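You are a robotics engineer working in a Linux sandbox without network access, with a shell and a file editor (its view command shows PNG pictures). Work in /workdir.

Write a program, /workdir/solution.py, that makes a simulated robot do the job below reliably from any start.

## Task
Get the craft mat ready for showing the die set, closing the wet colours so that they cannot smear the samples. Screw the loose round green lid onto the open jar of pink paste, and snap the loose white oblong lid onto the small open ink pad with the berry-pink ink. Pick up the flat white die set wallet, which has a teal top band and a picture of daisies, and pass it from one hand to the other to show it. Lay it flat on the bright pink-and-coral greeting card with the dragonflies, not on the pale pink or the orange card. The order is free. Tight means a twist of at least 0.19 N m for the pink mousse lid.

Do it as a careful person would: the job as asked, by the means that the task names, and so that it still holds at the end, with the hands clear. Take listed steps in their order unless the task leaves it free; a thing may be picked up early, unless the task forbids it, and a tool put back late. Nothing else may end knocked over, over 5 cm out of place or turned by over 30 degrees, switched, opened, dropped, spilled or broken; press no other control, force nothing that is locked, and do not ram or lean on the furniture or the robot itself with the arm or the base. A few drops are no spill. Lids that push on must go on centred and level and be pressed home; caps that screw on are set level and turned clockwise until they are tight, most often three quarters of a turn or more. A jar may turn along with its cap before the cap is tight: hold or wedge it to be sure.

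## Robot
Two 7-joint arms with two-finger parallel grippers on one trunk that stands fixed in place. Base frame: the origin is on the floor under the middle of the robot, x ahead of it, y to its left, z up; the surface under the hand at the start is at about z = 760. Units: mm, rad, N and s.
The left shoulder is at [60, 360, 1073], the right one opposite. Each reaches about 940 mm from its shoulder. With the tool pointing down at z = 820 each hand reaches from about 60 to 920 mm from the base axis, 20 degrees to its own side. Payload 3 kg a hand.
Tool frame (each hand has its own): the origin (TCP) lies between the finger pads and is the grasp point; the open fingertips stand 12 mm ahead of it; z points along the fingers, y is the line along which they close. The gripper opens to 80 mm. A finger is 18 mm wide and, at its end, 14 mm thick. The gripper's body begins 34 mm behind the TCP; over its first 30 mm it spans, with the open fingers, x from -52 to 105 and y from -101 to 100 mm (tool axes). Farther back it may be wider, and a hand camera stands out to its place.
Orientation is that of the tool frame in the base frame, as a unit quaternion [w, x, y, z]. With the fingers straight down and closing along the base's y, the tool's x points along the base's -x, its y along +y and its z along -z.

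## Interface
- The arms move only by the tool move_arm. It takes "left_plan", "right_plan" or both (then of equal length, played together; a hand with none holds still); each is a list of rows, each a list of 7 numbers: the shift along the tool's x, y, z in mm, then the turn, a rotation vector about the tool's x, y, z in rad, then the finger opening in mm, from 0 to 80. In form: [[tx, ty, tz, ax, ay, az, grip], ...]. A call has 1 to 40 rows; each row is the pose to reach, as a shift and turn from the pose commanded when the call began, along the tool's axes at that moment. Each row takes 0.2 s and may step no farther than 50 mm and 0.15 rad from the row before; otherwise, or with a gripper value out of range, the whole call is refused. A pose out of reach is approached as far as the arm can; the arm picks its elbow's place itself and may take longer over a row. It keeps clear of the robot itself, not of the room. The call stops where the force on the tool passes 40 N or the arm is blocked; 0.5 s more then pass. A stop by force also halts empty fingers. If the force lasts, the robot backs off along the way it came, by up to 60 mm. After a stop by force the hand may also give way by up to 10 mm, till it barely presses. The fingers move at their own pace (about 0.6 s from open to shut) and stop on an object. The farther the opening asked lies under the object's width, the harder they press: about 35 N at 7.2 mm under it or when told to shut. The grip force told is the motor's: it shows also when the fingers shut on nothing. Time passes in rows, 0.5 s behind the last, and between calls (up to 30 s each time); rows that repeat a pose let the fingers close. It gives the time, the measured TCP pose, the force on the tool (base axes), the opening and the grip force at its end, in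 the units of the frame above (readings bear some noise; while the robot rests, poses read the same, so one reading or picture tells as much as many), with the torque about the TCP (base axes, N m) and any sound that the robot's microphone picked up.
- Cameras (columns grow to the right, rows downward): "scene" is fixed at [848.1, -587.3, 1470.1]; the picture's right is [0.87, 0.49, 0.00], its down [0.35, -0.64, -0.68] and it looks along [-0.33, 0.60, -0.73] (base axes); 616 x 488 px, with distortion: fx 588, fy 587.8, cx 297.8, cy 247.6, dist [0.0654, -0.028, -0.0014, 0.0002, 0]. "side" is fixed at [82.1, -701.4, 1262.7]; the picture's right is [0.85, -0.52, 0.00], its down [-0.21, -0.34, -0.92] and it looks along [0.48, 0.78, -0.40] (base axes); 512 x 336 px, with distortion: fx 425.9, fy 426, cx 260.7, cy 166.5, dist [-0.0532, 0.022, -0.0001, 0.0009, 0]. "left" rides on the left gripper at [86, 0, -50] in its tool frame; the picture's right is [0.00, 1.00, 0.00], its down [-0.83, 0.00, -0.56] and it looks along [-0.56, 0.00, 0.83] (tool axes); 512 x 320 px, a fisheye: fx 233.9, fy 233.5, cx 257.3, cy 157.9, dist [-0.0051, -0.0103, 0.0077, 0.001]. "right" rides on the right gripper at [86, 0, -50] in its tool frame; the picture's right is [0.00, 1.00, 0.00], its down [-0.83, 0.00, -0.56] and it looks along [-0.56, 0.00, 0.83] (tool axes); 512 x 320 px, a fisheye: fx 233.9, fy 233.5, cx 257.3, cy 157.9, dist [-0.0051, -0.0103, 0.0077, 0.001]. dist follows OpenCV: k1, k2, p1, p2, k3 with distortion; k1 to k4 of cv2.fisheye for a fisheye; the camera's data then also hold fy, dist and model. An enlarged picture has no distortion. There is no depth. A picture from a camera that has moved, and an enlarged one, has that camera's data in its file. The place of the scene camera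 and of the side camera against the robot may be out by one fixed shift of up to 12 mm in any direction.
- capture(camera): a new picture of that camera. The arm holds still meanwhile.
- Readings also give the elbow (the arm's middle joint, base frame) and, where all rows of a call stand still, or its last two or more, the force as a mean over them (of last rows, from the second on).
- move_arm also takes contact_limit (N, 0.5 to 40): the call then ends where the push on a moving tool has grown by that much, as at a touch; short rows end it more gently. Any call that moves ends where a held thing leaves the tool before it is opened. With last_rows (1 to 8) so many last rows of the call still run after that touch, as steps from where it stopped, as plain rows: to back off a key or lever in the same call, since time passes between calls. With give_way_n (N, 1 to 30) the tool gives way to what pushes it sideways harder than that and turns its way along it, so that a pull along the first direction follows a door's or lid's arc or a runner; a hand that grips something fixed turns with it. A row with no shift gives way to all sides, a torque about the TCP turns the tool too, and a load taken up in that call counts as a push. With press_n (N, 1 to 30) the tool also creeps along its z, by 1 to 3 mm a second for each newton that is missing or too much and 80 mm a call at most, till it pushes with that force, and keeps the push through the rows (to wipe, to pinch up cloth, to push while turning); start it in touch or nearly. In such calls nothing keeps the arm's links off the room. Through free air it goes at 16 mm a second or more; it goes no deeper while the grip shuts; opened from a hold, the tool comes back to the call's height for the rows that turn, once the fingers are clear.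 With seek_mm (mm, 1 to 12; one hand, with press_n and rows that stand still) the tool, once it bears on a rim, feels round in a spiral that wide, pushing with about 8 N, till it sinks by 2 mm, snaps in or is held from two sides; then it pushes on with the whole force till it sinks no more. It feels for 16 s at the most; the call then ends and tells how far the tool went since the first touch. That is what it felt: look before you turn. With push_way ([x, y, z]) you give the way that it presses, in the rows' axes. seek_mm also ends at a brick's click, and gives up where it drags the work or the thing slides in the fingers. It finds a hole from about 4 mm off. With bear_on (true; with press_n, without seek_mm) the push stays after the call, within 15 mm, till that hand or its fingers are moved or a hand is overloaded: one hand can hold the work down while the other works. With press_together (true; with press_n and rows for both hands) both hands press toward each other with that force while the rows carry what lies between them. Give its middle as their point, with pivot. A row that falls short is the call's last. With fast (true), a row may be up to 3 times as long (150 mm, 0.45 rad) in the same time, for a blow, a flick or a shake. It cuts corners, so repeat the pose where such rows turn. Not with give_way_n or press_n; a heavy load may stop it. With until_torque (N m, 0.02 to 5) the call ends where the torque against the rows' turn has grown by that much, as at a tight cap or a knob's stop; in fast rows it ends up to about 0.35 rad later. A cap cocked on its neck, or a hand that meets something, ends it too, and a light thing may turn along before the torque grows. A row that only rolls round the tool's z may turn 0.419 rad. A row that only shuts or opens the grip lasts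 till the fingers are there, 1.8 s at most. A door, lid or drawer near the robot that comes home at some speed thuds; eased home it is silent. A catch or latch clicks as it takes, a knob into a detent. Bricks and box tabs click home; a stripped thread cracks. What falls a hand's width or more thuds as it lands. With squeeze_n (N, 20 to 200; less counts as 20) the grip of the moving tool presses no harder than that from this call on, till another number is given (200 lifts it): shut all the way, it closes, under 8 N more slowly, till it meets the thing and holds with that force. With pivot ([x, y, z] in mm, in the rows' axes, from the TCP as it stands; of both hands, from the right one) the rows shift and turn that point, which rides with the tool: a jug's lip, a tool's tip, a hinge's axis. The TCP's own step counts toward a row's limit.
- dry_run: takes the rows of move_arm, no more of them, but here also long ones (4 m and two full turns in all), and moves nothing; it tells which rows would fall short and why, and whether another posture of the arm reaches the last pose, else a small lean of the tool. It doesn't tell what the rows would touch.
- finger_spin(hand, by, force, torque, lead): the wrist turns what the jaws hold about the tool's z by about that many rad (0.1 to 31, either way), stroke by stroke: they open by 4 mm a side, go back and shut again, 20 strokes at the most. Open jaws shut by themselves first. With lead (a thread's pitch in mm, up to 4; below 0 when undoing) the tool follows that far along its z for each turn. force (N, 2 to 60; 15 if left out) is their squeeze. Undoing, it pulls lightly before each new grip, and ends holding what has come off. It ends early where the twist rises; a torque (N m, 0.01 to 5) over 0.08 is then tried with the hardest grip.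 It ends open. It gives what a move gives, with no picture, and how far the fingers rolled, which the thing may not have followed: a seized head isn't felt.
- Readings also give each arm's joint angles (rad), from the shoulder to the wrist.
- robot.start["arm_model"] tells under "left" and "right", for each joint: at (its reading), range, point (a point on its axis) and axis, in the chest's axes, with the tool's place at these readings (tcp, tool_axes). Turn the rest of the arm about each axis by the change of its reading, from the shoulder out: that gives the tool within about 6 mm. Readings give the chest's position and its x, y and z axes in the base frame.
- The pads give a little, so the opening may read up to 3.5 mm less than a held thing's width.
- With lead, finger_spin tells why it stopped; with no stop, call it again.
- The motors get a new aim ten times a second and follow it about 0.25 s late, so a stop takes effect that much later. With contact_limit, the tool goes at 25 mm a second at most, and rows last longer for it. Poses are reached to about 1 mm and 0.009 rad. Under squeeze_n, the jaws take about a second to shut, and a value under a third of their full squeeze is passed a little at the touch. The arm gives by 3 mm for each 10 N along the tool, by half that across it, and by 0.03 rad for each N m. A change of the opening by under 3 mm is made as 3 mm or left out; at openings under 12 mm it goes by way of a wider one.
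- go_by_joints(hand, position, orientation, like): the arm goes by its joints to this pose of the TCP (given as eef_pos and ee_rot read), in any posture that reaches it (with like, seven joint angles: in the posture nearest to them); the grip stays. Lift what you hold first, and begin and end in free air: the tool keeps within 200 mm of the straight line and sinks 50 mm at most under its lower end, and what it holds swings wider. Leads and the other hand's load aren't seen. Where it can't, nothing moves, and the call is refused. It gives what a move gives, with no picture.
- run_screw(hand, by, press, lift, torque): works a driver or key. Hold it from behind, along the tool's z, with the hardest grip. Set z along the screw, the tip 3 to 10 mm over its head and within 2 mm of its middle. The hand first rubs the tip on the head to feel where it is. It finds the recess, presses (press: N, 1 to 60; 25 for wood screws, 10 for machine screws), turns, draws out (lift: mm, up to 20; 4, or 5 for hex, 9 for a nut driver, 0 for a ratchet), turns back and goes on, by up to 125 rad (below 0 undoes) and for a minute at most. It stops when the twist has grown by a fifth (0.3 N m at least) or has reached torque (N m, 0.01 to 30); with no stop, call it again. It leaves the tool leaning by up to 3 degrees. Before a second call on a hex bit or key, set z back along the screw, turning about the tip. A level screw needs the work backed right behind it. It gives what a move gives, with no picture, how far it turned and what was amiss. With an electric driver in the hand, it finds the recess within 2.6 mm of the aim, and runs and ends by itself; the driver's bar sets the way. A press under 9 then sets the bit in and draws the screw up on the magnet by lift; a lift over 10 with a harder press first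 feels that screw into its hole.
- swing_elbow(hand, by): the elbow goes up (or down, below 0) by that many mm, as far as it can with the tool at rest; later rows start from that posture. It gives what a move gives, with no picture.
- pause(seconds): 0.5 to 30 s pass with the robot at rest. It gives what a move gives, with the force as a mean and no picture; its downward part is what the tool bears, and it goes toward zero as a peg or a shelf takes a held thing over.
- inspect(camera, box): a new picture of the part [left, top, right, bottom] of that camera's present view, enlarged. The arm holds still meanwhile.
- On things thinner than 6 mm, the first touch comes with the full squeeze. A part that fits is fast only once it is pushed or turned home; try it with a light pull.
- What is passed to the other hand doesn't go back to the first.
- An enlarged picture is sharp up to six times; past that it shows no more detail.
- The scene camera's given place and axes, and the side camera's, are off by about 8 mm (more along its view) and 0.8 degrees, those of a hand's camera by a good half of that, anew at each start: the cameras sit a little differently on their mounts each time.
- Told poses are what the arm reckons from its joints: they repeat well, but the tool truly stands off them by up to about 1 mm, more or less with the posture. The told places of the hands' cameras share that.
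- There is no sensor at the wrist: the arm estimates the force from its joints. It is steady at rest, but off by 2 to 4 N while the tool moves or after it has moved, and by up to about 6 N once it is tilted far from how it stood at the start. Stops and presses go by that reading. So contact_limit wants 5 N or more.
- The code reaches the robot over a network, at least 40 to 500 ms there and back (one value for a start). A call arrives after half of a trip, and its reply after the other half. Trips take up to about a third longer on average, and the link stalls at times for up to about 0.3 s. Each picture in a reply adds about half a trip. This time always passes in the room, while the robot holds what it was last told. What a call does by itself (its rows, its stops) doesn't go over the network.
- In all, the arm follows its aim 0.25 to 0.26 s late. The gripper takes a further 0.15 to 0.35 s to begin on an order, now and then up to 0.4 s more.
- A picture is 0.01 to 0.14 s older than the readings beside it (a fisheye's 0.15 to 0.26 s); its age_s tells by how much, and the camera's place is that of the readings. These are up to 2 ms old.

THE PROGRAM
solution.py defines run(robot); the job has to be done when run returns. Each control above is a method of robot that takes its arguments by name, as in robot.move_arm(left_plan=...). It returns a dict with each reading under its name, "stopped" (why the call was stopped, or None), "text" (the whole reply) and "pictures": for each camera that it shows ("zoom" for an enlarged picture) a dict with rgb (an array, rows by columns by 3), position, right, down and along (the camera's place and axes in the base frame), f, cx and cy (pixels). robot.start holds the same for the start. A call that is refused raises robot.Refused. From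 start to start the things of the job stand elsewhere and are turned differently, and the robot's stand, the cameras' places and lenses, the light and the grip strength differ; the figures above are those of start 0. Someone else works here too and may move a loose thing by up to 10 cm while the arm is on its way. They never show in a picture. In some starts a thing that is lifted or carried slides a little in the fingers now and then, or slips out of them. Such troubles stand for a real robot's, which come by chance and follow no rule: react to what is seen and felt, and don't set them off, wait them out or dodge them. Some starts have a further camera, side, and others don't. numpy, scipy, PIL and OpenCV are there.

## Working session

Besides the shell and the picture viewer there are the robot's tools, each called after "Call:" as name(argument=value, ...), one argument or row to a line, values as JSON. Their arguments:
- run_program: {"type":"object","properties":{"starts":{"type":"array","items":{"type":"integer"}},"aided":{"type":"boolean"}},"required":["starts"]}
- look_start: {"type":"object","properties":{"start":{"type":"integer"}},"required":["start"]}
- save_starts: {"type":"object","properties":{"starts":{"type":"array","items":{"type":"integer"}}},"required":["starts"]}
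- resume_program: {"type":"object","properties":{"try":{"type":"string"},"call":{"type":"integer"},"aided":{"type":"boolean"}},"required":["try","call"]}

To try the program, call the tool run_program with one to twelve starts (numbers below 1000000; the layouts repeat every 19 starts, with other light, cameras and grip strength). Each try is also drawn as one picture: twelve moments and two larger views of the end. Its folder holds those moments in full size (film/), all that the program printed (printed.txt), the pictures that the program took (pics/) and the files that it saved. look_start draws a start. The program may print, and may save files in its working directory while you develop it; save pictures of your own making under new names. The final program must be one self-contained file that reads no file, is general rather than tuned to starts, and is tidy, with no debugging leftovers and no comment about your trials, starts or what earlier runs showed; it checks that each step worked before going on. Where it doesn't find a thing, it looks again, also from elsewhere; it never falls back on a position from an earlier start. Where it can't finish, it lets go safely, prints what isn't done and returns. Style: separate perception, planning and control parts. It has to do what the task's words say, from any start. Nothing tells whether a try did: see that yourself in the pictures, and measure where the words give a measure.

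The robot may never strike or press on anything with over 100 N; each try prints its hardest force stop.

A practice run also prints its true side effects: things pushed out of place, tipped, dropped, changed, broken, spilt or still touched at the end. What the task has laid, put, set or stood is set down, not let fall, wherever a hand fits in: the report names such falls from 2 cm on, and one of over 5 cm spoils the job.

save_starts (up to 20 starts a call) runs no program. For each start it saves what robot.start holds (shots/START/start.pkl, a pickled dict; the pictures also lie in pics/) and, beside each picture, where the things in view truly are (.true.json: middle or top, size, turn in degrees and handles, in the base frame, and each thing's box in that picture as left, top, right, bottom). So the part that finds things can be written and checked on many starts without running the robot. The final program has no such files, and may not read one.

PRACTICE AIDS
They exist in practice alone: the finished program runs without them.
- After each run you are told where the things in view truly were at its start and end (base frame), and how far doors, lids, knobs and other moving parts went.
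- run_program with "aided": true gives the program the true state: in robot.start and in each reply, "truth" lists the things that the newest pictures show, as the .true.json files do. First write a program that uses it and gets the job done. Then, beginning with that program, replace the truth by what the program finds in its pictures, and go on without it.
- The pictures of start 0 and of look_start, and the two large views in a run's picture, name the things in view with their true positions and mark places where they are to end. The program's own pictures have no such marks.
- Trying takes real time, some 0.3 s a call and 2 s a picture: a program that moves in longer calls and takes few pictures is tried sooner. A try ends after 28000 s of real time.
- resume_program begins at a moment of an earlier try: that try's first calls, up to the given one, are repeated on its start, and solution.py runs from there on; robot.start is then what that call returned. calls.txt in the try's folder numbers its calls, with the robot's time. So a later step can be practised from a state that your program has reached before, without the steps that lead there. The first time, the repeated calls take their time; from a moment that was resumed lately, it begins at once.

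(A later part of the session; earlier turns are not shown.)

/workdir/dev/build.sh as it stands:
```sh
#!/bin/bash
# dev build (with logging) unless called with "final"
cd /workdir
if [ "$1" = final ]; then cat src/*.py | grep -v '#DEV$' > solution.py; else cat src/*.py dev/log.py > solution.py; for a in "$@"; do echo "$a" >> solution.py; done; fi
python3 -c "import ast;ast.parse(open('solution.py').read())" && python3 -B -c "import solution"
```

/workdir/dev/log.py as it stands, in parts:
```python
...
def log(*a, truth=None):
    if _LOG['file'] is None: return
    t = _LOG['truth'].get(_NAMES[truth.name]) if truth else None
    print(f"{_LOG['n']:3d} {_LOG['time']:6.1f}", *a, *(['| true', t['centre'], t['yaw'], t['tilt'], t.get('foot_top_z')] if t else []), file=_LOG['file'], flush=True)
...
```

Call:
run_program(
  starts=[106,103,104,107],
  aided=true,
)

```text
start 106: the program ran to its end; ended at 139 s after 65 calls; force stops 0; side effects: none; picture: runs/018_start106/film.png
truly, at the start (base frame, mm): pink mousse jar middle [822.0, -119.0, 784.0], turned 173.0 degrees; pink dye ink pad middle [589.0, -57.0, 773.0], turned -66.0 degrees; die set wallet middle [413.0, 230.0, 848.0], turned -90.0 degrees; dragonfly greeting card middle [697.0, 199.0, 769.0], turned -85.0 degrees; yellow blending tool middle [560.0, -205.0, 796.0], turned -90.0 degrees; pink blending tool middle [630.0, -205.0, 796.0], turned -90.0 degrees; wooden stamp middle [600.0, -290.0, 772.0], turned -96.0 degrees; wooden stamp middle [535.0, -305.0, 772.0], turned -82.0 degrees; die wallet cover middle [413.0, 230.0, 850.0], turned to -0.0 degrees (shut 0.0, open 178.0); white blending tool middle [700.0, -202.0, 796.0], turned -90.0 degrees; coral dye pad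 lid middle [606.0, -94.0, 778.0], turned -66.0 degrees; punch lever middle [749.0, -290.0, 807.0], turned to -0.0 degrees (shut 0.0, open 15.0); coral dye ink pad middle [606.0, -94.0, 773.0], turned -66.0 degrees; wooden card rack middle [440.0, 230.0, 803.0], turned -90.0 degrees; yellow pigment pad lid middle [719.0, -68.0, 815.0], turned -119.0 degrees; yellow pigment ink pad middle [719.0, -68.0, 809.0], turned -119.0 degrees
truly, at the end (base frame, mm): pink mousse jar middle [822.0, -119.0, 784.0], turned 173.0 degrees; pink dye ink pad middle [589.0, -57.0, 773.0], turned -66.0 degrees; die set wallet middle [697.0, 203.0, 775.0], turned -85.0 degrees; dragonfly greeting card middle [695.0, 196.0, 770.0], turned -85.0 degrees; wooden card rack middle [440.0, 230.0, 803.0], turned -90.0 degrees; wooden stamp middle [535.0, -305.0, 772.0], turned -82.0 degrees; cream card panel middle [595.0, -435.0, 760.0], turned -87.0 degrees; wooden stamp middle [600.0, -290.0, 772.0], turned -96.0 degrees; blue cleaning cloth middle [358.0, -642.0, 761.0], its own corners [[251.0, -545.0, 761.0], [259.0, -743.0, 761.0], [458.0, -735.0, 761.0], [450.0, -538.0, 761.0]], 100% lying open; yellow blending tool middle [560.0, -205.0, 796.0], turned -90.0 degrees; leaf folder flap middle [657.0, 389.0, 769.0], turned to -0.0 degrees (shut 0.0, open 178.0); leaf embossing folder middle [657.0, 389.0, 767.0], turned -59.0 degrees; white card blank front middle [585.0, -610.0, 764.0], turned to 2.4 degrees (shut 0.0, open 178.0); white card blank middle [585.0, -610.0, 760.0], turned -92.0 degrees; peach card blank front middle [610.0, 615.0, 764.0], turned to 2.4 degrees (shut 0.0, open 178.0); flower folder flap middle [689.0, 354.0, 774.0], turned to -0.0 degrees (shut 0.0, open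 178.0)
truly, parts that move: die wallet cover turns from 0 (shut) to 178 (open) degrees: -0 at the start, -0 to -0 on the way, -0 at the end; punch lever turns from 0 (shut) to 15 (open) degrees: -0 at the start, -0 to -0 on the way, -0 at the end; flower folder flap turns from 0 (shut) to 178 (open) degrees: -0 at the start, -0 to -0 on the way, -0 at the end; leaf folder flap turns from 0 (shut) to 178 (open) degrees: -0 at the start, -0 to -0 on the way, -0 at the end; dragonfly greeting card front turns from 0 (shut) to 178 (open) degrees: -0 at the start, -0 to -0 on the way, -0 at the end; white card blank front turns from 0 (shut) to 178 (open) degrees: 2.4 at the start, 2.4 to 2.4 on the way, 2.4 at the end; orange card flap turns from 0 (shut) to 178 (open) degrees: -0 at the start, -0 to -0 on the way, -0 at the end; pale pink greeting card front turns from 0 (shut) to 178 (open) degrees: -0 at the start, -0 to -0 on the way, -0 at the end

start 103: the program ran to its end; ended at 145 s after 66 calls; force stops 0; side effects: none; picture: runs/018_start103/film.png
truly, at the start (base frame, mm): pink mousse jar middle [853.0, -82.0, 784.0], turned -99.0 degrees; pink dye ink pad middle [589.0, -107.0, 773.0], turned -66.0 degrees; die set wallet middle [412.0, 180.0, 848.0], turned -90.0 degrees; dragonfly greeting card middle [696.0, 149.0, 769.0], turned -85.0 degrees; die wallet cover middle [412.0, 180.0, 850.0], turned to -0.0 degrees (shut 0.0, open 178.0); yellow pigment pad lid middle [720.0, -118.0, 815.0], turned -119.0 degrees; pink blending tool middle [630.0, -255.0, 796.0], turned -90.0 degrees; yellow blending tool middle [560.0, -255.0, 796.0], turned -90.0 degrees; yellow pigment ink pad middle [720.0, -118.0, 809.0], turned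 -119.0 degrees; white blending tool middle [700.0, -252.0, 796.0], turned -90.0 degrees; coral dye pad lid middle [606.0, -144.0, 778.0], turned -66.0 degrees; red pigment pad lid middle [720.0, -116.0, 797.0], turned -114.0 degrees; coral dye ink pad middle [606.0, -144.0, 773.0], turned -66.0 degrees; wooden card rack middle [440.0, 180.0, 803.0], turned -90.0 degrees; red pigment ink pad middle [720.0, -116.0, 791.0], turned -114.0 degrees; green pigment pad lid middle [718.0, -113.0, 779.0], turned -112.0 degrees
truly, at the end (base frame, mm): pink mousse jar middle [853.0, -82.0, 784.0], turned -99.0 degrees; pink dye ink pad middle [589.0, -107.0, 773.0], turned -66.0 degrees; die set wallet middle [696.0, 151.0, 775.0], turned -85.0 degrees; dragonfly greeting card middle [695.0, 147.0, 770.0], turned -84.0 degrees; wooden stamp middle [535.0, -355.0, 772.0], turned -82.0 degrees; yellow blending tool middle [560.0, -255.0, 796.0], turned -90.0 degrees; wooden stamp middle [600.0, -340.0, 772.0], turned -96.0 degrees; cream card panel middle [595.0, -485.0, 760.0], turned -87.0 degrees; wooden card rack middle [440.0, 180.0, 803.0], turned -90.0 degrees; pink blending tool middle [630.0, -255.0, 796.0], turned -90.0 degrees; peach card blank front middle [610.0, 565.0, 764.0], turned to 2.4 degrees (shut 0.0, open 178.0); peach card blank middle [610.0, 565.0, 760.0], turned -92.0 degrees; leaf folder flap middle [657.0, 339.0, 769.0], turned to -0.0 degrees (shut 0.0, open 178.0); leaf embossing folder middle [657.0, 339.0, 767.0], turned -59.0 degrees; blue cleaning cloth middle [358.0, -692.0, 761.0], its own corners [[251.0, -595.0, 761.0], [259.0, -793.0, 761.0], [458.0, -785.0, 761.0], [450.0, -588.0, 761.0]], 100% lying open; pink dye pad lid middle [450.0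, -120.0, 766.0], turned -90.0 degrees
truly, parts that move: die wallet cover turns from 0 (shut) to 178 (open) degrees: -0 at the start, -0.1 to -0 on the way, -0 at the end; flower folder flap turns from 0 (shut) to 178 (open) degrees: -0 at the start, -0 to -0 on the way, -0 at the end; leaf folder flap turns from 0 (shut) to 178 (open) degrees: -0 at the start, -0 to -0 on the way, -0 at the end; dragonfly greeting card front turns from 0 (shut) to 178 (open) degrees: -0 at the start, -0 to -0 on the way, -0 at the end; white card blank front turns from 0 (shut) to 178 (open) degrees: 2.4 at the start, 2.4 to 2.4 on the way, 2.4 at the end; pale pink greeting card front turns from 0 (shut) to 178 (open) degrees: -0 at the start, -0 to -0 on the way, -0 at the end; orange card flap turns from 0 (shut) to 178 (open) degrees: -0 at the start, -0 to -0 on the way, -0 at the end; peach card blank front turns from 0 (shut) to 178 (open) degrees: 2.4 at the start, 2.4 to 2.4 on the way, 2.4 at the end

start 104: the program ran to its end; ended at 147 s after 66 calls; force stops 0; side effects: none; picture: runs/018_start104/film.png
truly, at the start (base frame, mm): pink mousse jar middle [836.0, -92.0, 784.0], turned 30.0 degrees; pink dye ink pad middle [589.0, -107.0, 773.0], turned -66.0 degrees; die set wallet middle [412.0, 180.0, 848.0], turned -90.0 degrees; dragonfly greeting card middle [696.0, 149.0, 769.0], turned -85.0 degrees; yellow blending tool middle [560.0, -255.0, 796.0], turned -90.0 degrees; coral dye pad lid middle [606.0, -144.0, 778.0], turned -66.0 degrees; pink blending tool middle [630.0, -255.0, 796.0], turned -90.0 degrees; coral dye ink pad middle [606.0, -144.0, 773.0], turned -66.0 degrees; pink dye pad lid middle [450.0, -120.0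, 766.0], turned -90.0 degrees; wooden stamp middle [535.0, -355.0, 772.0], turned -82.0 degrees; wooden stamp middle [600.0, -340.0, 772.0], turned -96.0 degrees; white blending tool middle [700.0, -252.0, 796.0], turned -90.0 degrees; yellow pigment pad lid middle [719.0, -118.0, 815.0], turned -119.0 degrees; die wallet cover middle [412.0, 180.0, 850.0], turned to -0.0 degrees (shut 0.0, open 178.0); yellow pigment ink pad middle [719.0, -118.0, 809.0], turned -119.0 degrees; red pigment pad lid middle [720.0, -116.0, 797.0], turned -114.0 degrees
truly, at the end (base frame, mm): pink mousse jar middle [836.0, -92.0, 784.0], turned 30.0 degrees; pink dye ink pad middle [589.0, -107.0, 773.0], turned -66.0 degrees; die set wallet middle [697.0, 146.0, 775.0], turned -87.0 degrees; dragonfly greeting card middle [696.0, 149.0, 770.0], turned -84.0 degrees; wooden stamp middle [535.0, -355.0, 772.0], turned -82.0 degrees; yellow blending tool middle [560.0, -255.0, 796.0], turned -90.0 degrees; wooden stamp middle [600.0, -340.0, 772.0], turned -96.0 degrees; cream card panel middle [595.0, -485.0, 760.0], turned -87.0 degrees; wooden card rack middle [440.0, 180.0, 803.0], turned -90.0 degrees; pink blending tool middle [630.0, -255.0, 796.0], turned -90.0 degrees; peach card blank front middle [610.0, 565.0, 764.0], turned to 2.4 degrees (shut 0.0, open 178.0); peach card blank middle [610.0, 565.0, 760.0], turned -92.0 degrees; leaf folder flap middle [657.0, 339.0, 769.0], turned to -0.0 degrees (shut 0.0, open 178.0); leaf embossing folder middle [657.0, 339.0, 767.0], turned -59.0 degrees; blue cleaning cloth middle [358.0, -692.0, 761.0], its own corners [[251.0, -595.0, 761.0], [259.0, -793.0, 761.0], [458.0, -785.0, 761.0], [450.0, -588.0, 761.0]], 100% lying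 open; pink dye pad lid middle [450.0, -120.0, 766.0], turned -90.0 degrees
truly, parts that move: die wallet cover turns from 0 (shut) to 178 (open) degrees: -0 at the start, -0.1 to -0 on the way, -0 at the end; flower folder flap turns from 0 (shut) to 178 (open) degrees: -0 at the start, -0 to -0 on the way, -0 at the end; leaf folder flap turns from 0 (shut) to 178 (open) degrees: -0 at the start, -0 to -0 on the way, -0 at the end; dragonfly greeting card front turns from 0 (shut) to 178 (open) degrees: -0 at the start, -0 to -0 on the way, -0 at the end; white card blank front turns from 0 (shut) to 178 (open) degrees: 2.4 at the start, 2.4 to 2.4 on the way, 2.4 at the end; pale pink greeting card front turns from 0 (shut) to 178 (open) degrees: -0 at the start, -0 to -0 on the way, -0 at the end; orange card flap turns from 0 (shut) to 178 (open) degrees: -0 at the start, -0 to -0 on the way, -0 at the end; peach card blank front turns from 0 (shut) to 178 (open) degrees: 2.4 at the start, 2.4 to 2.4 on the way, 2.4 at the end

start 107: the program ran to its end; ended at 152 s after 68 calls; force stops 0; side effects: none; picture: runs/018_start107/film.png
truly, at the start (base frame, mm): pink mousse jar middle [794.0, -164.0, 784.0], turned 14.0 degrees; pink dye ink pad middle [539.0, -107.0, 773.0], turned -66.0 degrees; die set wallet middle [362.0, 180.0, 848.0], turned -90.0 degrees; dragonfly greeting card middle [646.0, 149.0, 769.0], turned -85.0 degrees; yellow blending tool middle [510.0, -255.0, 796.0], turned -90.0 degrees; pink blending tool middle [580.0, -255.0, 796.0], turned -90.0 degrees; wooden stamp middle [550.0, -340.0, 772.0], turned -96.0 degrees; wooden stamp middle [485.0, -355.0, 772.0], turned -82.0 degrees; white blending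 tool middle [650.0, -252.0, 796.0], turned -90.0 degrees; coral dye pad lid middle [556.0, -144.0, 778.0], turned -66.0 degrees; punch lever middle [699.0, -340.0, 807.0], turned to -0.0 degrees (shut 0.0, open 15.0); coral dye ink pad middle [556.0, -144.0, 773.0], turned -66.0 degrees; flower folder flap middle [639.0, 304.0, 774.0], turned to -0.0 degrees (shut 0.0, open 178.0); flower embossing folder middle [639.0, 304.0, 772.0], turned -68.0 degrees; yellow pigment pad lid middle [669.0, -118.0, 815.0], turned -119.0 degrees; leaf folder flap middle [607.0, 339.0, 769.0], turned to -0.0 degrees (shut 0.0, open 178.0)
truly, at the end (base frame, mm): pink mousse jar middle [794.0, -164.0, 784.0], turned 14.0 degrees; pink dye ink pad middle [539.0, -107.0, 773.0], turned -66.0 degrees; die set wallet middle [646.0, 144.0, 775.0], turned -84.0 degrees; dragonfly greeting card middle [646.0, 149.0, 770.0], turned -85.0 degrees; wooden stamp middle [485.0, -355.0, 772.0], turned -82.0 degrees; wooden stamp middle [550.0, -340.0, 772.0], turned -96.0 degrees; yellow blending tool middle [510.0, -255.0, 796.0], turned -90.0 degrees; cream card panel middle [545.0, -485.0, 760.0], turned -87.0 degrees; wooden card rack middle [390.0, 180.0, 803.0], turned -90.0 degrees; pink blending tool middle [580.0, -255.0, 796.0], turned -90.0 degrees; leaf folder flap middle [607.0, 339.0, 769.0], turned to -0.0 degrees (shut 0.0, open 178.0); peach card blank front middle [560.0, 565.0, 764.0], turned to 2.4 degrees (shut 0.0, open 178.0); leaf embossing folder middle [607.0, 339.0, 767.0], turned -59.0 degrees; peach card blank middle [560.0, 565.0, 760.0], turned -92.0 degrees; leaf folder sleeve middle [634.0, 355.0, 768.0], turned -59.0 degrees; flower folder flap middle [639.0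, 304.0, 774.0], turned to -0.0 degrees (shut 0.0, open 178.0)
truly, parts that move: punch lever turns from 0 (shut) to 15 (open) degrees: -0 at the start, -0 to -0 on the way, -0 at the end; flower folder flap turns from 0 (shut) to 178 (open) degrees: -0 at the start, -0 to -0 on the way, -0 at the end; leaf folder flap turns from 0 (shut) to 178 (open) degrees: -0 at the start, -0 to -0 on the way, -0 at the end; dragonfly greeting card front turns from 0 (shut) to 178 (open) degrees: -0 at the start, -0 to -0 on the way, -0 at the end; die wallet cover turns from 0 (shut) to 178 (open) degrees: -0 at the start, -0.1 to -0 on the way, -0 at the end; white card blank front turns from 0 (shut) to 178 (open) degrees: 2.4 at the start, 2.4 to 2.4 on the way, 2.4 at the end; pale pink greeting card front turns from 0 (shut) to 178 (open) degrees: -0 at the start, -0 to -0 on the way, -0 at the end; orange card flap turns from 0 (shut) to 178 (open) degrees: -0 at the start, -0 to -0 on the way, -0 at the end
```

```bash
cd /workdir; bash dev/build.sh; cat > dev/sum.sh <<'E'
#!/bin/bash
# short summary of logged runs
for d in "$@"; do echo "== $d"; grep -hE "TROUBLE|REFUSED|MOVED|LAID|END|thud|left the tool" $d/log.txt | cut -c1-190; grep -h " LID" $d/log.txt | tail -1 | cut -c1-120; grep -c snap $d/log.txt; done
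E
chmod +x dev/sum.sh
```

```text
(no output)
```

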